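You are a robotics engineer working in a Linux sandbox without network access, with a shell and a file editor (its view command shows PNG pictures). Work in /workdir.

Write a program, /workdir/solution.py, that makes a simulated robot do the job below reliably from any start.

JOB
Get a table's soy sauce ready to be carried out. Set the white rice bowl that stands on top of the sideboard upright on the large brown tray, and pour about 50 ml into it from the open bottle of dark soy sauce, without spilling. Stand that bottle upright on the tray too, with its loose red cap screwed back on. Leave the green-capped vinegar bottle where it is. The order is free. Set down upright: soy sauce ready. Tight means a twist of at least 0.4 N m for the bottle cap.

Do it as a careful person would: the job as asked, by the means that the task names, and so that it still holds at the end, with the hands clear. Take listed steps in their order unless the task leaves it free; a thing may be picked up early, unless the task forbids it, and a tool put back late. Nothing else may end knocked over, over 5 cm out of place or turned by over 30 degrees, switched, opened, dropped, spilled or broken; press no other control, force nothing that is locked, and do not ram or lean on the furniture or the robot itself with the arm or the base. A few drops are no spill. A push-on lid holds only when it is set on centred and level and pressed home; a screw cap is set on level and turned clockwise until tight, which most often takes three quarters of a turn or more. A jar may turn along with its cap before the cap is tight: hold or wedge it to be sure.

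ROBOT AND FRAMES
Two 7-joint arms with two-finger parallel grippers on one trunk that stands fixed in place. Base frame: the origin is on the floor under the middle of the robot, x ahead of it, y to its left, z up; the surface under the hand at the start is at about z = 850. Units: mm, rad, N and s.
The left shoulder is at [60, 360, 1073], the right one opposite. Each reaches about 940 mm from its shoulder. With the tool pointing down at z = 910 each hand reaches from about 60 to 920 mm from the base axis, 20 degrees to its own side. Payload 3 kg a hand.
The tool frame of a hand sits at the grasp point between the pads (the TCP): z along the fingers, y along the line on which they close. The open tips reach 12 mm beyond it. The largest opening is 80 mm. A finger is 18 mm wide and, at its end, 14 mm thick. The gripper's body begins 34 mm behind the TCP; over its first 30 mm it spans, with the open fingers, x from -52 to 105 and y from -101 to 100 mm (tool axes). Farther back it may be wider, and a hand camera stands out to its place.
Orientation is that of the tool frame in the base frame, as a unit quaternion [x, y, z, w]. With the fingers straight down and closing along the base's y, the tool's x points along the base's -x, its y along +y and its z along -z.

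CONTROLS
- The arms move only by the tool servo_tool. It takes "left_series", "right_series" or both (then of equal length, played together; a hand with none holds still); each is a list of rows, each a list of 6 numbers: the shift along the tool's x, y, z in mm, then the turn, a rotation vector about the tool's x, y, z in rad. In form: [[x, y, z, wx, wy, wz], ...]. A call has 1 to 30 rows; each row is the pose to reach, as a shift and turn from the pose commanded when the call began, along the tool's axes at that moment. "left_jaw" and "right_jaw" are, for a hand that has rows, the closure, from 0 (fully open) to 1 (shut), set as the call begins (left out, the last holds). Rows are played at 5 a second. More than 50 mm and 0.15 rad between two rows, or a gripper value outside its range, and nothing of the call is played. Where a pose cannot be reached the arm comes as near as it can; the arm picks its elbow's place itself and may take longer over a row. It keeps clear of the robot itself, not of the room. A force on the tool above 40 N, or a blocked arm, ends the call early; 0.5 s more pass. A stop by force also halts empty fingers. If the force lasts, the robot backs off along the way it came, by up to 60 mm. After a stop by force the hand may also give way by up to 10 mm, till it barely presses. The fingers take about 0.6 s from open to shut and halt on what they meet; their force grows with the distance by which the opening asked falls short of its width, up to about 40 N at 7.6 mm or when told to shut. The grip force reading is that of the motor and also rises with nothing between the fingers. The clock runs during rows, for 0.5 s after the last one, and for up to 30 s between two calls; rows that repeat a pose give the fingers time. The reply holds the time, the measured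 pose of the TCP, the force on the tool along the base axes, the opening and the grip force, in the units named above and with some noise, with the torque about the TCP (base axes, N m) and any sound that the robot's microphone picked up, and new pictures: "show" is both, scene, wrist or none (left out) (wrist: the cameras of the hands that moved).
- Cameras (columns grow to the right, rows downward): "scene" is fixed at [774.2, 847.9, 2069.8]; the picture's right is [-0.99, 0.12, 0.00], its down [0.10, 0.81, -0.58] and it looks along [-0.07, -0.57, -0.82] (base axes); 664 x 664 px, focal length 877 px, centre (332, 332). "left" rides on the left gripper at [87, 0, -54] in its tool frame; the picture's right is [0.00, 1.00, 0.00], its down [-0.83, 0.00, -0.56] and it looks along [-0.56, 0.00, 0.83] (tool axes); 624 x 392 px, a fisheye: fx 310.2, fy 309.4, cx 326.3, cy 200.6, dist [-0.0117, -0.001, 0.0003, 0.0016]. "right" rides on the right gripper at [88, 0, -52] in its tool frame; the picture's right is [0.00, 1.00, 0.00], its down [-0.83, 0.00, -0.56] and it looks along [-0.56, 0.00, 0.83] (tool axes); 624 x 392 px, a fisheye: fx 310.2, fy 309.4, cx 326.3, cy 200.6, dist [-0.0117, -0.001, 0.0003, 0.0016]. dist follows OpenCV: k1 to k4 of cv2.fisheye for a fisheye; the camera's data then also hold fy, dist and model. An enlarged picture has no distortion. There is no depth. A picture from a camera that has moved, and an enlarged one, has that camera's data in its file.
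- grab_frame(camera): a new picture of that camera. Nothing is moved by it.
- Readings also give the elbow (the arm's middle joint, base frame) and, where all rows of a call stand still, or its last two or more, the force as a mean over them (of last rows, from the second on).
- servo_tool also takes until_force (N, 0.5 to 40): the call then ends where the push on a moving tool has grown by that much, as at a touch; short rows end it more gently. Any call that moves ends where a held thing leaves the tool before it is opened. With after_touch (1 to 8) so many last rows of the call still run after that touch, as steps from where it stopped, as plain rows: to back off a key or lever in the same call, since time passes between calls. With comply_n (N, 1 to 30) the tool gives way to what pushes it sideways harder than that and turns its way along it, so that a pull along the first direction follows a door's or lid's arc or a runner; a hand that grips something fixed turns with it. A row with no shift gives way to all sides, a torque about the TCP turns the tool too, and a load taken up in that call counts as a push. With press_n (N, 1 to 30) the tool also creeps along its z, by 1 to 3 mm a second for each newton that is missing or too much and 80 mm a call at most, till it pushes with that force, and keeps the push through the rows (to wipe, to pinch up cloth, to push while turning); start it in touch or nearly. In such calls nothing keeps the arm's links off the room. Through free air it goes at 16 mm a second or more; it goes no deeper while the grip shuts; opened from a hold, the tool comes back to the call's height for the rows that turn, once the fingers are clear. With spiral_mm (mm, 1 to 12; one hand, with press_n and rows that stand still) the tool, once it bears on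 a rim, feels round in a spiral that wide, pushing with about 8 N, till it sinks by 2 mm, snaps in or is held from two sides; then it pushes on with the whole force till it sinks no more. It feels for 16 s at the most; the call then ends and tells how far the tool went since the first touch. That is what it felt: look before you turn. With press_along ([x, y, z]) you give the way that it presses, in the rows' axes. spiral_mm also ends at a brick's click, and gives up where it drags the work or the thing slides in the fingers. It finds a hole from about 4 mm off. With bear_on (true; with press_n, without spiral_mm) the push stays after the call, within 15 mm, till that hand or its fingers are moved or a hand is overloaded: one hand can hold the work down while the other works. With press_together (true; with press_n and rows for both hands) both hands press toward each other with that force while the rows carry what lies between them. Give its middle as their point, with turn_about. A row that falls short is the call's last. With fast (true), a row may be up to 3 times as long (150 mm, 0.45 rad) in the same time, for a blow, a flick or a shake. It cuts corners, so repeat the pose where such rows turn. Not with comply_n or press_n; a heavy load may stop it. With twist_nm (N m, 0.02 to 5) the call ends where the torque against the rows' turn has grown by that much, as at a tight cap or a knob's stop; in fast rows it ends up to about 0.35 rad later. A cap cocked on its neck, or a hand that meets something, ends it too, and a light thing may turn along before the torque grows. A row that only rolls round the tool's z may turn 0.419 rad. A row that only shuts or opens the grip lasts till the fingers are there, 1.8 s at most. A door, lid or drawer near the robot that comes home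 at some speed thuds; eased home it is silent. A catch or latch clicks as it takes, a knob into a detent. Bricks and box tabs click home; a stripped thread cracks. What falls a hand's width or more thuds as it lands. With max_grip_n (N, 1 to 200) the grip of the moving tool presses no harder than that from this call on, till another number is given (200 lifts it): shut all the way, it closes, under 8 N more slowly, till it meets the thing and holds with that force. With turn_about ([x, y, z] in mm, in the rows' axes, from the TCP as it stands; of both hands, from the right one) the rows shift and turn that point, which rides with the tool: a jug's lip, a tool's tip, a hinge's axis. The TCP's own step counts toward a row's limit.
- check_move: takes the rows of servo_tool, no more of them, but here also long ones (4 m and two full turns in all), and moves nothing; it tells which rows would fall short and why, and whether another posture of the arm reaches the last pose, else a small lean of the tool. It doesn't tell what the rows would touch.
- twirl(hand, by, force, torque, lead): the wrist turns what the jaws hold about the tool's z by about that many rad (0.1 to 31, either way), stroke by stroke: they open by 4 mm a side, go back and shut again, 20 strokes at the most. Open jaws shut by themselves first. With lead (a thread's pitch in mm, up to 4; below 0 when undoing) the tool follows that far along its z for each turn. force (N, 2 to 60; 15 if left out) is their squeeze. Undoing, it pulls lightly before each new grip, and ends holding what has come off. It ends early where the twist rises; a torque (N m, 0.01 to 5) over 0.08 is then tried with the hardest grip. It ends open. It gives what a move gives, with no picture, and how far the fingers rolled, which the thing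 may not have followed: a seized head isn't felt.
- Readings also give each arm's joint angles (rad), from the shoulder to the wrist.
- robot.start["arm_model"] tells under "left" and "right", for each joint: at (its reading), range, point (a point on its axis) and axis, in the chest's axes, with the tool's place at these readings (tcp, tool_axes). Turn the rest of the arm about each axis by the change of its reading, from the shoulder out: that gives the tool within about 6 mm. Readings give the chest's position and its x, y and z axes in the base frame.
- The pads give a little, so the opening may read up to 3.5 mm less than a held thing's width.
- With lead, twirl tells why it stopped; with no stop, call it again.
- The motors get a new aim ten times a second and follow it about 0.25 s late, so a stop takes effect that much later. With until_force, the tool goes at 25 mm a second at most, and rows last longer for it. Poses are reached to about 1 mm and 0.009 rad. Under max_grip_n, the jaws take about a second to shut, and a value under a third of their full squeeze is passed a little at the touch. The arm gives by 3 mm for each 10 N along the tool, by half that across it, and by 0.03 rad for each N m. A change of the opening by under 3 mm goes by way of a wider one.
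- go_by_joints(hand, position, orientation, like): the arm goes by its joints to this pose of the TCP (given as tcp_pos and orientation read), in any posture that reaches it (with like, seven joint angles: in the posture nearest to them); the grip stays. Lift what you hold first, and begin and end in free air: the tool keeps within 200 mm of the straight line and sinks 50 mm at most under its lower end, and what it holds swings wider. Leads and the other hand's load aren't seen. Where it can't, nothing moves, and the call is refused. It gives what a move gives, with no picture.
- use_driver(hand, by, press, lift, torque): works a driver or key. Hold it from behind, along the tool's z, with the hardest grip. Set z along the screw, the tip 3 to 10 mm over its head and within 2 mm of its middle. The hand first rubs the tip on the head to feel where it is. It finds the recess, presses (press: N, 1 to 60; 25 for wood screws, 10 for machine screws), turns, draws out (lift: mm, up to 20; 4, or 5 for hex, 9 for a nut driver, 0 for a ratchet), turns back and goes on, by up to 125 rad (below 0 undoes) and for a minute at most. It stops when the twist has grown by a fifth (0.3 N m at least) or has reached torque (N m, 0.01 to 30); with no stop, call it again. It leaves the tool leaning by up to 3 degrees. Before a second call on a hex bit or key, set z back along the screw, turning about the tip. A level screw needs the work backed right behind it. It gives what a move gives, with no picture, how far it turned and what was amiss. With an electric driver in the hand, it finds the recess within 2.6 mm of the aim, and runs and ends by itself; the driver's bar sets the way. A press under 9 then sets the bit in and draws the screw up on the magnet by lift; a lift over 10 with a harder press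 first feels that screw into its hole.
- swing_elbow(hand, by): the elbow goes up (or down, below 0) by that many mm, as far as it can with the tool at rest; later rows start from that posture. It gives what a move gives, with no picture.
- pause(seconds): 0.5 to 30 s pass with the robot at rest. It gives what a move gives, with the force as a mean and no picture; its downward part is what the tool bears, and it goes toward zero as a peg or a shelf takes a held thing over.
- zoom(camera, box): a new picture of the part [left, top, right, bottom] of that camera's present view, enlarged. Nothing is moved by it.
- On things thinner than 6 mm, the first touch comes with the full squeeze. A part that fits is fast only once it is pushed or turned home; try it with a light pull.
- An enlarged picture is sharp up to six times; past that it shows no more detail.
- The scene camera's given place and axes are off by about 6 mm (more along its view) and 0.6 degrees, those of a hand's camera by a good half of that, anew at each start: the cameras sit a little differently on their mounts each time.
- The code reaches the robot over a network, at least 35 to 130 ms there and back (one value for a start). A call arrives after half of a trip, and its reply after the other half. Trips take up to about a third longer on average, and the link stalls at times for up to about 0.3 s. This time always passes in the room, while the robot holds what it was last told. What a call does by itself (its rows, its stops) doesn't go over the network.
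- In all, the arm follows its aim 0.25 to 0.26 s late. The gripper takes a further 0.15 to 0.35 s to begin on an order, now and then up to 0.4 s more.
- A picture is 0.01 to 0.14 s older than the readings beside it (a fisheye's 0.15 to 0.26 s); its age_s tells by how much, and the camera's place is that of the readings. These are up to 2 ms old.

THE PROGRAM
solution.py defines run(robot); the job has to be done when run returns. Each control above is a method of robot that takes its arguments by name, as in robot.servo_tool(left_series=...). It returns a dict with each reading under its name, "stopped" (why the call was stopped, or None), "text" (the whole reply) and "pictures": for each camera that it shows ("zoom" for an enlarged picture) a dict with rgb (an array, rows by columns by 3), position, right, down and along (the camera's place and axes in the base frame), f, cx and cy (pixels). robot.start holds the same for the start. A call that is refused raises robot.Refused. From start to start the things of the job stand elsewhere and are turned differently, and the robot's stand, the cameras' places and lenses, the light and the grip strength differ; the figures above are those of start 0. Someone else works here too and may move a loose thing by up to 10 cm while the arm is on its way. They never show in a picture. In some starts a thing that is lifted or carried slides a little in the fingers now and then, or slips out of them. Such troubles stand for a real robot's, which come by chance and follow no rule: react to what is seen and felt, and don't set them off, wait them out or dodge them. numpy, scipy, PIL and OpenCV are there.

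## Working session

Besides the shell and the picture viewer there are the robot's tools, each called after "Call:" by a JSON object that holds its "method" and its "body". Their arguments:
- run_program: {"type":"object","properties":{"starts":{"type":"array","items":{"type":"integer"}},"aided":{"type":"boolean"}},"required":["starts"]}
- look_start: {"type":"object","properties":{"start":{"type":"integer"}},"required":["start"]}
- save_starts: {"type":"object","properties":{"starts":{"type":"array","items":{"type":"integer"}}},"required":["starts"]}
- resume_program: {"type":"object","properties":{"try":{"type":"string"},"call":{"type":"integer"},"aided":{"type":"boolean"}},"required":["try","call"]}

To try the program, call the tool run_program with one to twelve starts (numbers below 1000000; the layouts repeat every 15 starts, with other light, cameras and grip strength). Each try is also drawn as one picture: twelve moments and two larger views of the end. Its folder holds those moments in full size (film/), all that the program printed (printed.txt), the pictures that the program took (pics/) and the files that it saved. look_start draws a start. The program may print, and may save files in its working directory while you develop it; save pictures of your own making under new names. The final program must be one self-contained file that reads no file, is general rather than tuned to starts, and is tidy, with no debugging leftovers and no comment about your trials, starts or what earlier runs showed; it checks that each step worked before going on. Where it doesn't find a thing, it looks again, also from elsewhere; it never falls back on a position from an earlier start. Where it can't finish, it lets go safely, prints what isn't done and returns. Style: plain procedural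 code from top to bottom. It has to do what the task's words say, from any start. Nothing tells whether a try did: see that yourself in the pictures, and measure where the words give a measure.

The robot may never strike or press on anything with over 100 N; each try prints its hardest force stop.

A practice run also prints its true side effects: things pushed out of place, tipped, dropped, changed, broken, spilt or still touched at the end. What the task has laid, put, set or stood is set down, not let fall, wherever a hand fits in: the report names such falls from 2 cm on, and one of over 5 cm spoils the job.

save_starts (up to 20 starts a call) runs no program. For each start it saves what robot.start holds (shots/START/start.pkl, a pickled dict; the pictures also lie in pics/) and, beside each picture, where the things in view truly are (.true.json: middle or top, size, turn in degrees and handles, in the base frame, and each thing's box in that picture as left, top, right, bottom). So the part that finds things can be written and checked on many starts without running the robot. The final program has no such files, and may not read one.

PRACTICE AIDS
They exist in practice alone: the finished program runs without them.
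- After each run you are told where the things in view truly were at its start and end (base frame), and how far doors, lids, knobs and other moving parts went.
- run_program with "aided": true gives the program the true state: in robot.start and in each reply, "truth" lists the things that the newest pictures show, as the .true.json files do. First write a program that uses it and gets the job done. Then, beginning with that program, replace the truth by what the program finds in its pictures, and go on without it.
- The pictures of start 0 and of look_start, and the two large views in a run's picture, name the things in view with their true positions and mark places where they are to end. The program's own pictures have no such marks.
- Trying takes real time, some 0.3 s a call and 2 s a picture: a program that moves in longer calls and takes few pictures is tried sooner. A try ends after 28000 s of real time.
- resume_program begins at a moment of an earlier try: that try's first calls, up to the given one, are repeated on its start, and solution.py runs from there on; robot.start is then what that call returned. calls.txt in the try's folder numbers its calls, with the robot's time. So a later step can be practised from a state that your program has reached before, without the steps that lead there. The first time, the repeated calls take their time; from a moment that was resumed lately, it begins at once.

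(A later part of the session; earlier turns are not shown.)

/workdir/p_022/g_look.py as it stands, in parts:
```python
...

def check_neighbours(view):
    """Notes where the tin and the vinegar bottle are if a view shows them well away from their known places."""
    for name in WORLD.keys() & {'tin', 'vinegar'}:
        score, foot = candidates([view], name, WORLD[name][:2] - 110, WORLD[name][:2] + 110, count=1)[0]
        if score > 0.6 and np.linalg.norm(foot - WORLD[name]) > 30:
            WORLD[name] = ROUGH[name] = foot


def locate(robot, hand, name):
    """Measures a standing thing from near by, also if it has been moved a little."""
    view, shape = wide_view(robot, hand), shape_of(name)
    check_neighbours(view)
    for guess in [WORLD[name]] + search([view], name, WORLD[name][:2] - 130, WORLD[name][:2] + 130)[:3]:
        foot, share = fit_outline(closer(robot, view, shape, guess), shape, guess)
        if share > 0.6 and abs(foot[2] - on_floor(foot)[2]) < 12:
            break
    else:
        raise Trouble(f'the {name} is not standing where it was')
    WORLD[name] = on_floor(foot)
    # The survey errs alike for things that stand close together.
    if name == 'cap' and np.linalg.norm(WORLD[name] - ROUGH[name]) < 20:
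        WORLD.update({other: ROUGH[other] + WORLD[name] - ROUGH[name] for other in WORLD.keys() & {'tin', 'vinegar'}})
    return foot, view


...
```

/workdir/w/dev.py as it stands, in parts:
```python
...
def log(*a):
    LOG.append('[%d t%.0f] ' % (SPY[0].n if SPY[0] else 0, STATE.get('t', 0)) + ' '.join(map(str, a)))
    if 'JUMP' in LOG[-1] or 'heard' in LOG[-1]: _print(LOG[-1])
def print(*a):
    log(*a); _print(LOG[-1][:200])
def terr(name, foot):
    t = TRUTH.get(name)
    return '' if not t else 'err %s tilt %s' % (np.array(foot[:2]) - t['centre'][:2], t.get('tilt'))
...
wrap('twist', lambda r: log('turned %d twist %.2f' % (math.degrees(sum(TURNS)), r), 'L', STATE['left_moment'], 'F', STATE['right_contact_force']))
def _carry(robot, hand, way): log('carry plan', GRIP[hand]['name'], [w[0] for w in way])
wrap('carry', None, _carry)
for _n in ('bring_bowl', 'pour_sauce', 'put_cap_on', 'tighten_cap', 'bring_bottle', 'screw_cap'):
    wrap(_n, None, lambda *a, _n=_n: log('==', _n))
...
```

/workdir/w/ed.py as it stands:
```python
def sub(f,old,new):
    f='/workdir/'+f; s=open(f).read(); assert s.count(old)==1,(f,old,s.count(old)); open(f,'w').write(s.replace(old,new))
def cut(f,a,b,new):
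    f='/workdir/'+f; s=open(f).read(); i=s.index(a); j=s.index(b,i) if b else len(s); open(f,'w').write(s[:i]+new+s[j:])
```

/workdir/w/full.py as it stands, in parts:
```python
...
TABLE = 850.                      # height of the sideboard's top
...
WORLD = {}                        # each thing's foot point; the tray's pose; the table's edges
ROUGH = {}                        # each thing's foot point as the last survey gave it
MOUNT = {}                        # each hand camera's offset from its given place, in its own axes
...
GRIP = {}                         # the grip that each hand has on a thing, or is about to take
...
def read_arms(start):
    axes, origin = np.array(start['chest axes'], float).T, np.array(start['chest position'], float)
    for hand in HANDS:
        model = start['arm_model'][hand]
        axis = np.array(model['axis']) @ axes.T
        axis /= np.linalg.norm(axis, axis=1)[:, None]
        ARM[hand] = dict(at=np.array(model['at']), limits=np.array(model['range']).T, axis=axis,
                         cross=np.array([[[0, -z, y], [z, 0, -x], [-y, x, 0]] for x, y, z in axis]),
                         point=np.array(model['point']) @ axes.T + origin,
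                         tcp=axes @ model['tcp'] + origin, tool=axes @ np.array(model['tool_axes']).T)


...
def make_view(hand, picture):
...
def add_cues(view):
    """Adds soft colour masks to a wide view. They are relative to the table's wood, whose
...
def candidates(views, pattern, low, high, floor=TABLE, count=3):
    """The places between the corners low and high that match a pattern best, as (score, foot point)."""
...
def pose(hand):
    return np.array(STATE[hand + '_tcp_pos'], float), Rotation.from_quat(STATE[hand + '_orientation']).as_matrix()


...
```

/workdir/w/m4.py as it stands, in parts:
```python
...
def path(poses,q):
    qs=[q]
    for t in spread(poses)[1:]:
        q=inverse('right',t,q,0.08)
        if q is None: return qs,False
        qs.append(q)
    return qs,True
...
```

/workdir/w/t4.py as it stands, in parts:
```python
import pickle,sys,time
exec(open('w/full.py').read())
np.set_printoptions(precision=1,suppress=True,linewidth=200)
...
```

```bash
cd /workdir && ls runs/024_start114/pics | grep png | head -14 | tr '\n' ' '; cat > w/t5.py <<'E'
import json,glob,sys
from PIL import Image
exec(open('w/full.py').read())
np.set_printoptions(precision=1,suppress=True,linewidth=200)
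MOUNT.update(left=np.zeros(3),right=np.zeros(3))
def load(f):
    j=json.load(open(f)); j['rgb']=np.array(Image.open(f.replace('json','png')).convert('RGB')); return j
P=lambda x,y:np.array([x,y,850.])
W=dict(vinegar=P(871,-178),tin=P(875,-30))
for f in sorted(glob.glob('runs/024_start114/pics/*_right.json'))[1:6]:
    v=add_cues(make_view('right',load(f)))
    print(f,v['position'],[(n,candidates([v], n, W[n][:2] - 110, W[n][:2] + 110, count=2)) for n in W])
E
python3 w/t5.py
```

```text
000_left.png 000_right.png 000_scene.png 006_left.png 008_left.png 013_right.png 015_right.png 022_right.png 023_zoom.png 026_right.png 033_left.png 036_left.png 041_right.png 043_right.png runs/024_start114/pics/013_right.json [ 376.9 -430.5 1302.8] [('vinegar', [(np.float64(0.976090045645833), array([ 862., -184.,  850.])), (np.float64(5.2781782773355407e-17), array([ 886., -241.,  850.]))]), ('tin', [(np.float64(0.8406226933002472), array([873., -32., 850.])), (np.float64(0.43466504104435444), array([ 774., -101.,  850.]))])]
runs/024_start114/pics/015_right.json [ 376.6 -150.1 1303. ] [('vinegar', [(np.float64(0.9734200891107321), array([ 865., -181.,  850.])), (np.float64(5.921189773481597e-17), array([862., -82., 850.]))]), ('tin', [(np.float64(0.8090534061193466), array([873., -29., 850.])), (np.float64(0.439128041267395), array([765., -56., 850.]))])]
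runs/024_start114/pics/022_right.json [ 688.7 -105.3 1082.5] [('vinegar', [(np.float64(0.8732953518629074), array([ 874., -181.,  850.])), (np.float64(0.031031787395477295), array([ 838., -163.,  850.]))]), ('tin', [(np.float64(0.6574708074331284), array([885., -38., 850.])), (np.float64(0.2702464908361435), array([921., -20., 850.]))])]
runs/024_start114/pics/026_right.json [ 692.7 -107.1  991.5] [('vinegar', [(np.float64(0.7627709954977036), array([ 817., -157.,  850.])), (np.float64(0.7150745093822479), array([ 862., -178.,  850.]))]), ('tin', [(np.float64(0.0467381775379181), array([ 765., -113.,  850.])), (np.float64(1.2252172556560691e-17), array([ 804., -131.,  850.]))])]
runs/024_start114/pics/041_right.json [ 377.  -431.  1302.8] [('vinegar', [(np.float64(0.9711155854165554), array([ 862., -184.,  850.])), (np.float64(5.921189773481597e-17), array([853., -88., 850.]))]), ('tin', [(np.float64(0.8447769284248352), array([873., -29., 850.])), (np.float64(0.4323091469705105), array([ 771., -101.,  850.]))])]
```

```bash
cd /workdir && python3 - <<'E'
import sys; sys.path.insert(0,'w')
from ed import *
cut('p/g_look.py','def check_neighbours','def locate','''def check_neighbours(view):
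    """Notes where the tin and the vinegar bottle are if a view from above shows that they have left their places."""
    for name in WORLD.keys() & {'tin', 'vinegar'} if view['position'][2] > TABLE + 215 else ():
        (stayed, _), (score, foot) = (candidates([view], name, WORLD[name][:2] - reach, WORLD[name][:2] + reach, count=1)[0]
                                      for reach in (20, 110))
        if score > max(0.6, 1.5 * stayed):
            WORLD[name] = ROUGH[name] = foot


''')
sub('w/dev.py',"log('carry plan', GRIP[hand]['name'], [w[0] for w in way])","log('carry plan', GRIP[hand]['name'], pose(hand)[0], way[-1][0], [round(w[0][2]) for w in way])")
sub('w/dev.py',"for _n in ('bring_bowl'","""_cn = check_neighbours
def check_neighbours(view):
    old = {n: WORLD[n] for n in ('tin', 'vinegar') if n in WORLD}; _cn(view)
    for n in old:
        if old[n] is not WORLD[n]: print('NEIGHBOUR', n, old[n], WORLD[n], terr(n, WORLD[n]))
for _n in ('bring_bowl'""")
E
w/build.sh w/dev.py
```

```text
1515 solution.py
```

Call:
{"method": "run_program", "body": {"starts": [107,105,114,119,120,121,122,123,124,125,126,127], "aided": true}}

```text
start 107: the program ran to its end; ended at 509 s after 249 calls; force stops 0; side effects: none; picture: runs/027_start107/film.png
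truly, at the start (base frame, mm): rice bowl middle [545.0, -153.0, 879.0], turned -95.0 degrees; tray top [712.0, 381.0, 854.0], turned 79.0 degrees; soy sauce bottle middle [552.0, 20.0, 916.0], turned -44.0 degrees; bottle cap middle [858.0, -230.0, 978.0], turned 90.0 degrees; lid middle [878.0, -80.0, 957.0], turned -95.0 degrees; bottle cap middle [778.0, -110.0, 858.0], turned 90.0 degrees; vinegar bottle middle [858.0, -230.0, 916.0], turned 90.0 degrees; cooking pot lid middle [771.0, -470.0, 1065.0], turned -90.0 degrees; tea tin middle [878.0, -80.0, 906.0], turned -95.0 degrees; electric cooking pot heat dial middle [641.0, -470.0, 902.0], turned to 210.0 degrees (shut 210.0, open 0.0); electric cooking pot plug middle [988.0, -310.0, 1020.0], turned -90.0 degrees; electric cooking pot middle [771.0, -470.0, 945.0], turned -90.0 degrees; canteen tray middle [712.0, 381.0, 861.0], turned 79.0 degrees
truly, at the end (base frame, mm): rice bowl middle [684.0, 397.0, 883.0], turned -101.0 degrees; tray top [712.0, 381.0, 854.0], turned 79.0 degrees; soy sauce bottle middle [681.0, 261.0, 920.0], turned -65.0 degrees
truly, parts that move: electric cooking pot heat dial turns from 210 (shut) to 0 (open) degrees: 210 at the start, 210 to 210 on the way, 210 at the end; top left sideboard drawer slides from 0 (shut) to 388 (open) mm: 0 at the start, 0 to 0 on the way, 0 at the end; top right sideboard drawer slides from 0 (shut) to 388 (open) mm: 0 at the start, 0 to 0 on the way, 0 at the end
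[58 t122] Trying again: the left hand was stopped: stopped in row 5 (left hand): the force on the tool changed by as much as was asked; the commanded pose now lies on the row's line, as far along as t
[60 t124] Trying again: the bottle slipped in the left hand.
[111 t252] The bowl holds about 51 ml.
[249 t509] Soy sauce ready.

start 105: the program ran to its end; ended at 453 s after 235 calls; force stops 0; side effects: none; picture: runs/027_start105/film.png
truly, at the start (base frame, mm): rice bowl middle [599.0, -185.0, 879.0], turned 113.0 degrees; tray top [793.0, 290.0, 854.0], turned 15.0 degrees; soy sauce bottle middle [774.0, -15.0, 916.0], turned 146.0 degrees; cooking pot lid middle [821.0, -470.0, 1065.0], turned -90.0 degrees; electric cooking pot heat dial middle [691.0, -470.0, 902.0], turned to 210.0 degrees (shut 210.0, open 0.0); canteen tray middle [793.0, 290.0, 861.0], turned 15.0 degrees
truly, at the end (base frame, mm): rice bowl middle [705.0, 303.0, 883.0], turned 113.0 degrees; tray top [793.0, 290.0, 854.0], turned 15.0 degrees; soy sauce bottle middle [684.0, 190.0, 920.0], turned 144.0 degrees
truly, parts that move: electric cooking pot heat dial turns from 210 (shut) to 0 (open) degrees: 210 at the start, 210 to 210 on the way, 210 at the end; top left sideboard drawer slides from 0 (shut) to 388 (open) mm: 0 at the start, 0 to 0 on the way, 0 at the end; top right sideboard drawer slides from 0 (shut) to 388 (open) mm: 0 at the start, 0 to 0 on the way, 0 at the end
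[80 t182] The bowl holds about 50 ml.
[235 t453] Soy sauce ready.

start 114: the program ran to its end; ended at 512 s after 253 calls; force stops 0; side effects: none; picture: runs/027_start114/film.png
truly, at the start (base frame, mm): rice bowl middle [776.0, -176.0, 879.0], turned -84.0 degrees; tray top [763.0, 246.0, 854.0], turned -176.0 degrees; soy sauce bottle middle [689.0, -31.0, 916.0], turned -84.0 degrees; cooking pot lid middle [771.0, -420.0, 1065.0], turned -90.0 degrees; bottle cap middle [874.0, -180.0, 978.0], turned 90.0 degrees; electric cooking pot heat dial middle [641.0, -420.0, 902.0], turned to 210.0 degrees (shut 210.0, open 0.0); electric cooking pot middle [771.0, -420.0, 945.0], turned -90.0 degrees; electric cooking pot plug middle [988.0, -260.0, 1020.0], turned -90.0 degrees; vinegar bottle middle [874.0, -180.0, 916.0], turned 90.0 degrees; lid middle [878.0, -30.0, 957.0], turned -95.0 degrees; canteen tray middle [763.0, 246.0, 861.0], turned -176.0 degrees; bottle cap middle [794.0, -60.0, 858.0], turned 90.0 degrees
truly, at the end (base frame, mm): rice bowl middle [676.0, 274.0, 883.0], turned -84.0 degrees; tray top [763.0, 246.0, 854.0], turned -176.0 degrees; soy sauce bottle middle [641.0, 159.0, 920.0], turned -101.0 degrees
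truly, parts that move: electric cooking pot heat dial turns from 210 (shut) to 0 (open) degrees: 210 at the start, 210 to 210 on the way, 210 at the end; top left sideboard drawer slides from 0 (shut) to 388 (open) mm: 0 at the start, 0 to 0 on the way, 0 at the end; top right sideboard drawer slides from 0 (shut) to 388 (open) mm: 0 at the start, 0 to 0 on the way, 0 at the end
[98 t232] The bowl holds about 52 ml.
[160 t357]   JUMP bottle [550.0, -156.0, 917.0] -> [540.0, -159.0, 917.0] tilt 0
[253 t512] Soy sauce ready.

start 119: the program ran to its end; ended at 466 s after 253 calls; force stops 0; side effects: none; picture: runs/027_start119/film.png
truly, at the start (base frame, mm): rice bowl middle [682.0, -231.0, 879.0], turned 17.0 degrees; tray top [757.0, 260.0, 854.0], turned -90.0 degrees; soy sauce bottle middle [532.0, 126.0, 916.0], turned 45.0 degrees; bottle cap middle [829.0, -230.0, 978.0], turned 90.0 degrees; electric cooking pot heat dial middle [641.0, -470.0, 902.0], turned to 210.0 degrees (shut 210.0, open 0.0); cooking pot lid middle [771.0, -470.0, 1065.0], turned -90.0 degrees; canteen tray middle [757.0, 260.0, 861.0], turned -90.0 degrees; bottle cap middle [749.0, -110.0, 858.0], turned 90.0 degrees
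truly, at the end (base frame, mm): rice bowl middle [724.0, 353.0, 883.0], turned 11.0 degrees; tray top [757.0, 260.0, 854.0], turned -90.0 degrees; soy sauce bottle middle [696.0, 140.0, 920.0], turned 27.0 degrees
truly, parts that move: electric cooking pot heat dial turns from 210 (shut) to 0 (open) degrees: 210 at the start, 210 to 210 on the way, 210 at the end; top left sideboard drawer slides from 0 (shut) to 388 (open) mm: 0 at the start, 0 to 0 on the way, 0 at the end; top right sideboard drawer slides from 0 (shut) to 388 (open) mm: 0 at the start, 0 to 0 on the way, 0 at the end
[60 t108] Trying again: the left hand was stopped: stopped in row 5 (left hand): the force on the tool changed by as much as was asked; the commanded pose now lies on the row's line, as far along as t
[62 t109] Trying again: the bottle slipped in the left hand.
[113 t226] The bowl holds about 51 ml.
[253 t466] Soy sauce ready.

start 120: the program ran to its end; ended at 459 s after 234 calls; force stops 0; side effects: none; picture: runs/027_start120/film.png
truly, at the start (base frame, mm): rice bowl middle [599.0, -185.0, 879.0], turned 113.0 degrees; tray top [793.0, 290.0, 854.0], turned 15.0 degrees; soy sauce bottle middle [774.0, -15.0, 916.0], turned 146.0 degrees; canteen tray middle [793.0, 290.0, 861.0], turned 15.0 degrees; electric cooking pot heat dial middle [691.0, -470.0, 902.0], turned to 210.0 degrees (shut 210.0, open 0.0); cooking pot lid middle [821.0, -470.0, 1065.0], turned -90.0 degrees
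truly, at the end (base frame, mm): rice bowl middle [707.0, 303.0, 883.0], turned 108.0 degrees; tray top [793.0, 290.0, 854.0], turned 15.0 degrees; soy sauce bottle middle [686.0, 190.0, 920.0], turned 172.0 degrees
truly, parts that move: electric cooking pot heat dial turns from 210 (shut) to 0 (open) degrees: 210 at the start, 210 to 210 on the way, 210 at the end; top left sideboard drawer slides from 0 (shut) to 388 (open) mm: 0 at the start, 0 to 0 on the way, 0 at the end; top right sideboard drawer slides from 0 (shut) to 388 (open) mm: 0 at the start, 0 to 0 on the way, 0 at the end
[78 t181] The bowl holds about 50 ml.
[234 t459] Soy sauce ready.

start 121: the program ran to its end; ended at 484 s after 235 calls; force stops 0; side effects: none; picture: runs/027_start121/film.png
truly, at the start (base frame, mm): rice bowl middle [579.0, -394.0, 879.0], turned 81.0 degrees; tray top [702.0, 242.0, 854.0], turned 95.0 degrees; soy sauce bottle middle [734.0, -139.0, 916.0], turned -81.0 degrees; cooking pot lid middle [771.0, -520.0, 1065.0], turned -90.0 degrees; bottle cap middle [736.0, -280.0, 978.0], turned 90.0 degrees; electric cooking pot heat dial middle [641.0, -520.0, 902.0], turned to 210.0 degrees (shut 210.0, open 0.0); canteen tray middle [702.0, 242.0, 861.0], turned 95.0 degrees; electric cooking pot middle [771.0, -520.0, 945.0], turned -90.0 degrees; vinegar bottle middle [736.0, -280.0, 916.0], turned 90.0 degrees; bottle cap middle [656.0, -160.0, 858.0], turned 90.0 degrees
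truly, at the end (base frame, mm): rice bowl middle [684.0, 328.0, 883.0], turned 81.0 degrees; tray top [702.0, 242.0, 854.0], turned 95.0 degrees; soy sauce bottle middle [652.0, 120.0, 920.0], turned -96.0 degrees
truly, parts that move: electric cooking pot heat dial turns from 210 (shut) to 0 (open) degrees: 210 at the start, 210 to 210 on the way, 210 at the end; top left sideboard drawer slides from 0 (shut) to 388 (open) mm: 0 at the start, 0 to 0 on the way, 0 at the end; top right sideboard drawer slides from 0 (shut) to 388 (open) mm: 0 at the start, 0 to 0 on the way, 0 at the end
[99 t233] The bowl holds about 53 ml.
[235 t484] Soy sauce ready.

start 122: the program ran to its end; ended at 573 s after 310 calls; force stops 0; side effects: none; picture: runs/027_start122/film.png
truly, at the start (base frame, mm): rice bowl middle [545.0, -153.0, 879.0], turned -96.0 degrees; tray top [712.0, 381.0, 854.0], turned 78.0 degrees; soy sauce bottle middle [552.0, 20.0, 916.0], turned -44.0 degrees; bottle cap middle [858.0, -230.0, 978.0], turned 90.0 degrees; lid middle [878.0, -80.0, 957.0], turned -95.0 degrees; bottle cap middle [778.0, -110.0, 858.0], turned 90.0 degrees; vinegar bottle middle [858.0, -230.0, 916.0], turned 90.0 degrees; cooking pot lid middle [771.0, -470.0, 1065.0], turned -90.0 degrees; canteen tray middle [712.0, 381.0, 861.0], turned 78.0 degrees; tea tin middle [878.0, -80.0, 906.0], turned -95.0 degrees; electric cooking pot heat dial middle [641.0, -470.0, 902.0], turned to 210.0 degrees (shut 210.0, open 0.0); electric cooking pot plug middle [988.0, -310.0, 1020.0], turned -90.0 degrees; electric cooking pot middle [771.0, -470.0, 945.0], turned -90.0 degrees
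truly, at the end (base frame, mm): rice bowl middle [674.0, 396.0, 883.0], turned -95.0 degrees; tray top [712.0, 381.0, 854.0], turned 78.0 degrees; soy sauce bottle middle [632.0, 266.0, 920.0], turned -45.0 degrees; bottle cap middle [632.0, 266.0, 983.0], turned 73.0 degrees
truly, parts that move: electric cooking pot heat dial turns from 210 (shut) to 0 (open) degrees: 210 at the start, 210 to 210 on the way, 210 at the end; top left sideboard drawer slides from 0 (shut) to 388 (open) mm: 0 at the start, 0 to 0 on the way, 0 at the end; top right sideboard drawer slides from 0 (shut) to 388 (open) mm: 0 at the start, 0 to 0 on the way, 0 at the end
[85 t201] The bowl holds about 51 ml.
[147 t317]     carry right cap tcp [655.4, -196.8, 971.2] w 0.0 gf 28.1 F [-0.5, -0.8, 1.1] M [-0.02, -0.03, -0.02] rows 30 ['heard: thud', 'stopped in row 16 (right hand): the held thing left the tool; the commanded pose is now the measured one']
[147 t324] Trying again: the cap slipped in the right hand.
[310 t573] Soy sauce ready.

start 123: the program ran to its end; ended at 603 s after 303 calls; force stops 0; side effects: none; picture: runs/027_start123/film.png
truly, at the start (base frame, mm): rice bowl middle [673.0, -221.0, 879.0], turned 154.0 degrees; tray top [766.0, 232.0, 854.0], turned 1.0 degrees; soy sauce bottle middle [646.0, 10.0, 916.0], turned 46.0 degrees; electric cooking pot heat dial middle [691.0, -470.0, 902.0], turned to 210.0 degrees (shut 210.0, open 0.0); cooking pot lid middle [821.0, -470.0, 1065.0], turned -90.0 degrees; canteen tray middle [766.0, 232.0, 861.0], turned 1.0 degrees; bottle cap middle [893.0, -230.0, 978.0], turned 90.0 degrees; electric cooking pot middle [821.0, -470.0, 945.0], turned -90.0 degrees
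truly, at the end (base frame, mm): rice bowl middle [673.0, 255.0, 883.0], turned 161.0 degrees; tray top [766.0, 232.0, 854.0], turned 1.0 degrees; soy sauce bottle middle [753.0, 167.0, 920.0], turned 45.0 degrees
truly, parts that move: electric cooking pot heat dial turns from 210 (shut) to 0 (open) degrees: 210 at the start, 210 to 210 on the way, 210 at the end; top left sideboard drawer slides from 0 (shut) to 388 (open) mm: 0 at the start, 0 to 0 on the way, 0 at the end; top right sideboard drawer slides from 0 (shut) to 388 (open) mm: 0 at the start, 0 to 0 on the way, 0 at the end
[20 t37]   JUMP bowl [673.0, -221.0, 879.0] -> [719.0, -272.0, 879.0] tilt 0
[21 t39]   JUMP bowl [719.0, -272.0, 879.0] -> [726.0, -280.0, 879.0] tilt 0
[22 t39] Trying again: the bowl is not standing where it was.
[87 t207] NEIGHBOUR vinegar [ 889. -232.  850.] [ 871. -202.  850.] err [-22.  28.] tilt 0
[123 t296] The bowl holds about 49 ml.
[138 t335] NEIGHBOUR vinegar [ 871. -202.  850.] [ 910. -229.  850.] err [17.  1.] tilt 0
[151 t351] Trying again: the cap has to be gripped another way.
[303 t603] Soy sauce ready.

start 124: the program ran to its end; ended at 437 s after 225 calls; force stops 0; side effects: none; picture: runs/027_start124/film.png
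truly, at the start (base frame, mm): rice bowl middle [627.0, -227.0, 879.0], turned -151.0 degrees; tray top [745.0, 370.0, 854.0], turned -146.0 degrees; soy sauce bottle middle [820.0, -19.0, 916.0], turned 162.0 degrees; bottle cap middle [813.0, -230.0, 978.0], turned 90.0 degrees; electric cooking pot heat dial middle [691.0, -470.0, 902.0], turned to 210.0 degrees (shut 210.0, open 0.0); cooking pot lid middle [821.0, -470.0, 1065.0], turned -90.0 degrees; vinegar bottle middle [813.0, -230.0, 916.0], turned 90.0 degrees; bottle cap middle [733.0, -110.0, 858.0], turned 90.0 degrees; canteen tray middle [745.0, 370.0, 861.0], turned -146.0 degrees; electric cooking pot middle [821.0, -470.0, 945.0], turned -90.0 degrees
truly, at the end (base frame, mm): rice bowl middle [678.0, 363.0, 883.0], turned -150.0 degrees; tray top [745.0, 370.0, 854.0], turned -146.0 degrees; soy sauce bottle middle [676.0, 239.0, 920.0], turned 175.0 degrees
truly, parts that move: electric cooking pot heat dial turns from 210 (shut) to 0 (open) degrees: 210 at the start, 210 to 210 on the way, 210 at the end; top left sideboard drawer slides from 0 (shut) to 388 (open) mm: 0 at the start, 0 to 0 on the way, 0 at the end; top right sideboard drawer slides from 0 (shut) to 388 (open) mm: 0 at the start, 0 to 0 on the way, 0 at the end
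[85 t195] The bowl holds about 50 ml.
[225 t437] Soy sauce ready.

start 125: the program ran to its end; ended at 516 s after 267 calls; force stops 0; side effects: none; picture: runs/027_start125/film.png
truly, at the start (base frame, mm): rice bowl middle [526.0, -68.0, 879.0], turned -163.0 degrees; tray top [665.0, 437.0, 854.0], turned -81.0 degrees; soy sauce bottle middle [751.0, 147.0, 916.0], turned 95.0 degrees; bottle cap middle [750.0, -143.0, 978.0], turned 90.0 degrees; cooking pot lid middle [721.0, -420.0, 1065.0], turned -90.0 degrees; vinegar bottle middle [750.0, -143.0, 916.0], turned 90.0 degrees; lid middle [828.0, -30.0, 957.0], turned -95.0 degrees; electric cooking pot plug middle [938.0, -260.0, 1020.0], turned -90.0 degrees; bottle cap middle [670.0, -23.0, 858.0], turned 90.0 degrees; canteen tray middle [665.0, 437.0, 861.0], turned -81.0 degrees; tea tin middle [828.0, -30.0, 906.0], turned -95.0 degrees; electric cooking pot middle [721.0, -420.0, 945.0], turned -90.0 degrees; electric cooking pot heat dial middle [591.0, -420.0, 902.0], turned to 210.0 degrees (shut 210.0, open 0.0); electric cooking pot cord middle [884.0, -306.0, 883.0]
truly, at the end (base frame, mm): rice bowl middle [610.0, -31.0, 879.0], turned -164.0 degrees; tray top [665.0, 437.0, 854.0], turned -81.0 degrees; soy sauce bottle middle [751.0, 147.0, 916.0], turned 95.0 degrees; cooking pot lid middle [721.0, -420.0, 1065.0], turned -90.0 degrees; electric cooking pot heat dial middle [591.0, -420.0, 902.0], turned to 210.0 degrees (shut 210.0, open 0.0)
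truly, parts that move: electric cooking pot heat dial turns from 210 (shut) to 0 (open) degrees: 210 at the start, 210 to 210 on the way, 210 at the end; top left sideboard drawer slides from 0 (shut) to 388 (open) mm: 0 at the start, 0 to 0 on the way, 0 at the end
[20 t30]   JUMP bowl [526.0, -68.0, 879.0] -> [610.0, -31.0, 879.0] tilt 0
[22 t32] Trying again: the bowl is not standing where it was.
[47 t72] Trying again: not found: cap.
[69 t114] Trying again: not found: cap.
[91 t156] Trying again: not found: cap.
[113 t201] Trying again: not found: cap.
[135 t247] Trying again: not found: cap.
[157 t291] Trying again: not found: cap.
[179 t337] Trying again: not found: cap.
[201 t381] Trying again: not found: cap.
[223 t425] Trying again: not found: cap.
[245 t472] Trying again: not found: cap.
[267 t516] Trying again: not found: cap.
[267 t516] Not done: the bowl is not on the tray; the sauce is not poured; the cap is not on the bottle; the cap is not screwed tight; the bottle is not on the tray.

start 126: the program ran to its end; ended at 451 s after 218 calls; force stops 0; side effects: none; picture: runs/027_start126/film.png
truly, at the start (base frame, mm): rice bowl middle [519.0, -293.0, 879.0], turned 154.0 degrees; tray top [716.0, 347.0, 854.0], turned 100.0 degrees; soy sauce bottle middle [601.0, -60.0, 916.0], turned -61.0 degrees; bottle cap middle [718.0, -280.0, 978.0], turned 90.0 degrees; bottle cap middle [638.0, -160.0, 858.0], turned 90.0 degrees; canteen tray middle [716.0, 347.0, 861.0], turned 100.0 degrees; vinegar bottle middle [718.0, -280.0, 916.0], turned 90.0 degrees; electric cooking pot heat dial middle [591.0, -520.0, 902.0], turned to 210.0 degrees (shut 210.0, open 0.0); cooking pot lid middle [721.0, -520.0, 1065.0],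 turned -90.0 degrees; lid middle [828.0, -130.0, 957.0], turned -95.0 degrees; electric cooking pot middle [721.0, -520.0, 945.0], turned -90.0 degrees; tea tin middle [828.0, -130.0, 906.0], turned -95.0 degrees
truly, at the end (base frame, mm): rice bowl middle [670.0, 404.0, 883.0], turned 154.0 degrees; tray top [716.0, 347.0, 854.0], turned 100.0 degrees; soy sauce bottle middle [667.0, 217.0, 920.0], turned -51.0 degrees; cooking pot lid middle [721.0, -520.0, 1065.0], turned -90.0 degrees; electric cooking pot heat dial middle [591.0, -520.0, 902.0], turned to 210.0 degrees (shut 210.0, open 0.0)
truly, parts that move: electric cooking pot heat dial turns from 210 (shut) to 0 (open) degrees: 210 at the start, 210 to 210 on the way, 210 at the end; top left sideboard drawer slides from 0 (shut) to 388 (open) mm: 0 at the start, 0 to 0 on the way, 0 at the end; top right sideboard drawer slides from 0 (shut) to 388 (open) mm: 0 at the start, 0 to 0 on the way, 0 at the end; kettle switch turns from 0 (shut) to 14 (open) degrees: 0 at the start, 0 to 0 on the way, 0 at the end
[81 t208] The bowl holds about 54 ml.
[218 t451] Soy sauce ready.

start 127: the program ran to its end; ended at 432 s after 220 calls; force stops 0; side effects: none; picture: runs/027_start127/film.png
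truly, at the start (base frame, mm): rice bowl middle [546.0, -191.0, 879.0], turned 140.0 degrees; tray top [692.0, 358.0, 854.0], turned 112.0 degrees; soy sauce bottle middle [702.0, -36.0, 916.0], turned 141.0 degrees; bottle cap middle [750.0, -249.0, 978.0], turned 90.0 degrees; cooking pot lid middle [721.0, -520.0, 1065.0], turned -90.0 degrees; vinegar bottle middle [750.0, -249.0, 916.0], turned 90.0 degrees; electric cooking pot heat dial middle [591.0, -520.0, 902.0], turned to 210.0 degrees (shut 210.0, open 0.0); bottle cap middle [670.0, -129.0, 858.0], turned 90.0 degrees; lid middle [828.0, -130.0, 957.0], turned -95.0 degrees; electric cooking pot middle [721.0, -520.0, 945.0], turned -90.0 degrees; canteen tray middle [692.0, 358.0, 861.0], turned 112.0 degrees; tea tin middle [828.0, -130.0, 906.0], turned -95.0 degrees; electric cooking pot plug middle [938.0, -360.0, 1020.0], turned -90.0 degrees
truly, at the end (base frame, mm): rice bowl middle [659.0, 404.0, 883.0], turned 143.0 degrees; tray top [692.0, 358.0, 854.0], turned 112.0 degrees; soy sauce bottle middle [676.0, 219.0, 920.0], turned 121.0 degrees; cooking pot lid middle [721.0, -520.0, 1065.0], turned -90.0 degrees; electric cooking pot heat dial middle [591.0, -520.0, 902.0], turned to 210.0 degrees (shut 210.0, open 0.0)
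truly, parts that move: electric cooking pot heat dial turns from 210 (shut) to 0 (open) degrees: 210 at the start, 210 to 210 on the way, 210 at the end; top left sideboard drawer slides from 0 (shut) to 388 (open) mm: 0 at the start, 0 to 0 on the way, 0 at the end; kettle switch turns from 0 (shut) to 14 (open) degrees: 0 at the start, 0 to 0 on the way, 0 at the end
[45 t94] NEIGHBOUR tin [ 827. -126.  850.] [807. -86. 850.] err [-21.  44.] tilt 0
[51 t102] NEIGHBOUR tin [807. -86. 850.] [ 832. -133.  850.] err [ 4. -3.] tilt 0
[85 t196] The bowl holds about 53 ml.
[220 t432] Soy sauce ready.
```

```bash
cd /workdir; for s in 107 119; do grep -n -B7 -A4 "slipped" runs/027_start$s/log.txt | cut -c1-200; echo; done; grep -n -B9 -A8 "JUMP" runs/027_start114/log.txt | cut -c1-200; grep -n -B4 -A3 "slipped" runs/027_start122/log.txt | cut -c1-330
```

```text
28-[58 t118]   stopped: stopped in row 5 (left hand): the force on the tool changed by as much as was asked; the commanded pose now li
29-[58 t118]     carry left bottle tcp [569.1, 76.0, 941.2] w 50.0 gf 0.1 F [-0.7, 0.1, -0.6] M [0.01, 0.02, 0.02] rows 28 ["stopped in row 5 (left hand): the force on the tool changed by as much as w
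30-[58 t122] Trying again: the left hand was stopped: stopped in row 5 (left hand): the force on the tool changed by as much as was asked; the commanded pose now lies on the row's line, as far along a
31-[59 t122] seat left bottle share 0.95 shift [-23.4  -0.7   7.6] foot [568.7  72.9 849.7] est tilt 1.9 err [-0.3 -5.1] tilt 0 w 50.0
32-[59 t122] carry plan bottle [569.1  76.  941.2] [565.1  80.2 966.5] [941, 941, 967]
33-[60 t122]   stopped: stopped in row 3 (left hand): the force on the tool changed by as much as was asked; the commanded pose now li
34-[60 t122]     carry left bottle tcp [565.0, 79.6, 941.8] w 45.0 gf 37.1 F [-1.0, -0.1, 1.3] M [-0.07, 0.06, 0.01] rows 4 ["stopped in row 3 (left hand): the force on the tool changed by as much as 
35:[60 t124] Trying again: the bottle slipped in the left hand.
36-[77 t150] table [] edges (np.float64(494.0), np.float64(994.0)) tray [712. 376.] 78 err [ 0. -5.] tilt 0 | bowl [685. 397.] err [1. 0.] tilt 0; bottle [561.  81.] err [-3. -2.] tilt; cap [ 774. -11
37-[77 t150] == pour_sauce
38-[77 t150] take left bottle az -57
39-[82 t165] locate left bottle [564.8  81.2 847.5] share 1.00 err [ 0.8 -1.8] tilt 0

29-[60 t106]   stopped: stopped in row 5 (left hand): the force on the tool changed by as much as was asked; the commanded pose now li
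30-[60 t106]     carry left bottle tcp [550.3, 148.9, 952.8] w 49.1 gf 0.0 F [-0.7, 0.3, 0.6] M [-0.03, -0.02, 0.0] rows 22 ["stopped in row 5 (left hand): the force on the tool changed by as much as 
31-[60 t108] Trying again: the left hand was stopped: stopped in row 5 (left hand): the force on the tool changed by as much as was asked; the commanded pose now lies on the row's line, as far along a
32-[61 t108] seat left bottle share 0.96 shift [-35.2  -1.6  10.4] foot [552.7 146.3 850.2] est tilt 2.4 err [ 0.7 -3.7] tilt 0 w 49.1
33-[61 t108] carry plan bottle [550.3 148.9 952.8] [553.8 -11.2 977.7] [953, 977, 977, 977, 977, 953, 953, 953, 953, 953, 978]
34-[62 t108]   stopped: stopped in row 1 (left hand): the force on the tool changed by as much as was asked; the commanded pose now li
35-[62 t108]     carry left bottle tcp [550.3, 148.8, 953.2] w 38.5 gf 38.0 F [-0.6, -0.4, 0.4] M [0.01, 0.04, 0.0] rows 14 ["stopped in row 1 (left hand): the force on the tool changed by as much as 
36:[62 t109] Trying again: the bottle slipped in the left hand.
37-[79 t131] table [] edges (np.float64(496.0), np.float64(996.0)) tray [758. 256.] 90 err [ 1. -4.] tilt 0 | bowl [723. 352.] err [-1. -1.] tilt; bottle [551. 147.] err [-1. -3.] tilt; cap [ 746. -11
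38-[79 t131] == pour_sauce
39-[79 t131] take left bottle az -42
40-[84 t143] locate left bottle [551.9 148.8 847.9] share 1.00 err [-0.1 -1.2] tilt 0

110-[151 t337] carry plan cap [ 705.7 -150.9  891.7] [ 549.5 -156.4 1028.4] [940, 972, 972, 1012, 1020, 1028, 1028, 1028, 1028, 1028]
111-[152 t337]     carry right cap tcp [548.6, -155.8, 1027.7] w 28.5 gf 38.2 F [-0.2, 0.3, -0.4] M [-0.01, -0.02, 0.0] rows 21 []
112-[154 t348] locate right bottle [ 549.4 -156.1  849.9] share 1.00 err [-0.6 -0.1] tilt 0
113-[156 t348] seat right cap share 0.97 shift [-1.3  0.4  3.4] foot [ 547.8 -154.4 1007.9] est tilt 0.1 err [-1.2  0.6] tilt 0 w 28.5
114-[157 t348]     carry right cap tcp [550.6, -157.9, 1032.1] w 28.5 gf 38.1 F [-0.1, 0.5, -0.9] M [0.03, -0.01, -0.01] rows 3 []
115-[158 t350]     carry right cap tcp [550.4, -157.4, 1007.9] w 28.5 gf 38.1 F [0.6, -0.5, 0.5] M [0.01, 0.01, 0.0] rows 3 []
116-[159 t351]   stopped: stopped in row 26 (right hand): the force on the tool changed by as much as was asked; the commanded pose now 
117-[159 t351]     carry right cap tcp [550.4, -157.0, 992.8] w 28.5 gf 38.1 F [0.0, -0.3, -0.4] M [0.0, 0.02, -0.01] rows 30 ["stopped in row 26 (right hand): the force on the tool changed by as much
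118-[159 t357] felt True foot [ 549.5 -155.6  973. ] F [0.0, -0.3, -0.4]
119:[160 t357]   JUMP bottle [550.0, -156.0, 917.0] -> [540.0, -159.0, 917.0] tilt 0
120-[163 t360] locate right bottle [ 538.6 -159.3  850.1] share 0.97 err [-0.4 -0.3] tilt 0
121-[165 t364] == tighten_cap
122-[165 t364] take left bottle az -65
123-[170 t370] locate left bottle [ 540.8 -160.9  847.7] share 0.99 err [ 1.8 -1.9] tilt 0
124-[173 t373] locate left bottle [ 541.  -159.5  849.9] share 0.84 err [ 2.  -0.5] tilt 0
125-[175 t378] took left bottle w 49.1 F [0.2, -0.7, 2.3]
126-[179 t383] locate right bottle [ 539.9 -158.7  850.2] share 0.93 err [-0.1  0.3] tilt 0
127-[180 t385] == screw_cap
102-[146 t316]     carry right cap tcp [703.0, -198.4, 890.4] w 28.8 gf 35.4 F [-0.8, -0.3, -0.3] M [0.02, 0.03, 0.02] rows 3 []
103-[146 t317] carry plan cap [ 703.  -198.4  890.4] [ 551.9 -193.9 1026.4] [890, 970, 970, 970, 970, 970, 970, 970, 970, 1018, 1018, 1026, 1026, 1026, 1026, 1026, 1026, 1026, 1026]
104-[147 t317]   stopped: stopped in row 16 (right hand): the held thing left the tool; the commanded pose is now the measured one
105-[147 t317]     carry right cap tcp [655.4, -196.8, 971.2] w 0.0 gf 28.1 F [-0.5, -0.8, 1.1] M [-0.02, -0.03, -0.02] rows 30 ['heard: thud', 'stopped in row 16 (right hand): the held thing left the tool; the commanded pose is now the measured one']
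106:[147 t324] Trying again: the cap slipped in the right hand.
107-[164 t345] table [] edges (np.float64(492.0), np.float64(984.0)) tray [710. 376.] 79 err [-2. -5.] tilt 0 | bowl [668. 394.] err [-6. -2.] tilt; bottle [ 550. -195.] err [-2. -2.] tilt; cap [ 670. -198.] err [-3. -1.] tilt; vinegar [ 855. -232.] err [-3. -2.] tilt; tin [874. -81.] err [-4. -1.] tilt; pot [ 764. -470.] 
108-[164 t345] == put_cap_on
109-[164 t345] take right cap az 325
```

```bash
cd /workdir && ls runs/027_start125/pics | grep png | sed -n 8,24p | tr '\n' ' '; python3 - <<'E'
from PIL import Image
import glob
fs=[f for f in sorted(glob.glob('runs/027_start125/pics/*.png')) if 'zoom' not in f][9:15]
im=Image.new('RGB',(624*2,392*3))
for k,f in enumerate(fs[:6]): im.paste(Image.open(f),(624*(k%2),392*(k//2)))
im.save('w/slid.png'); print(fs)
E
```

```text
022_left.png 023_zoom.png 025_left.png 026_zoom.png 034_left.png 036_left.png 041_right.png 043_right.png 049_left.png 051_left.png 056_right.png 062_left.png 064_left.png 069_right.png 071_right.png 077_left.png 079_left.png ['runs/027_start125/pics/034_left.png', 'runs/027_start125/pics/036_left.png', 'runs/027_start125/pics/041_right.png', 'runs/027_start125/pics/043_right.png', 'runs/027_start125/pics/049_left.png', 'runs/027_start125/pics/051_left.png']
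```

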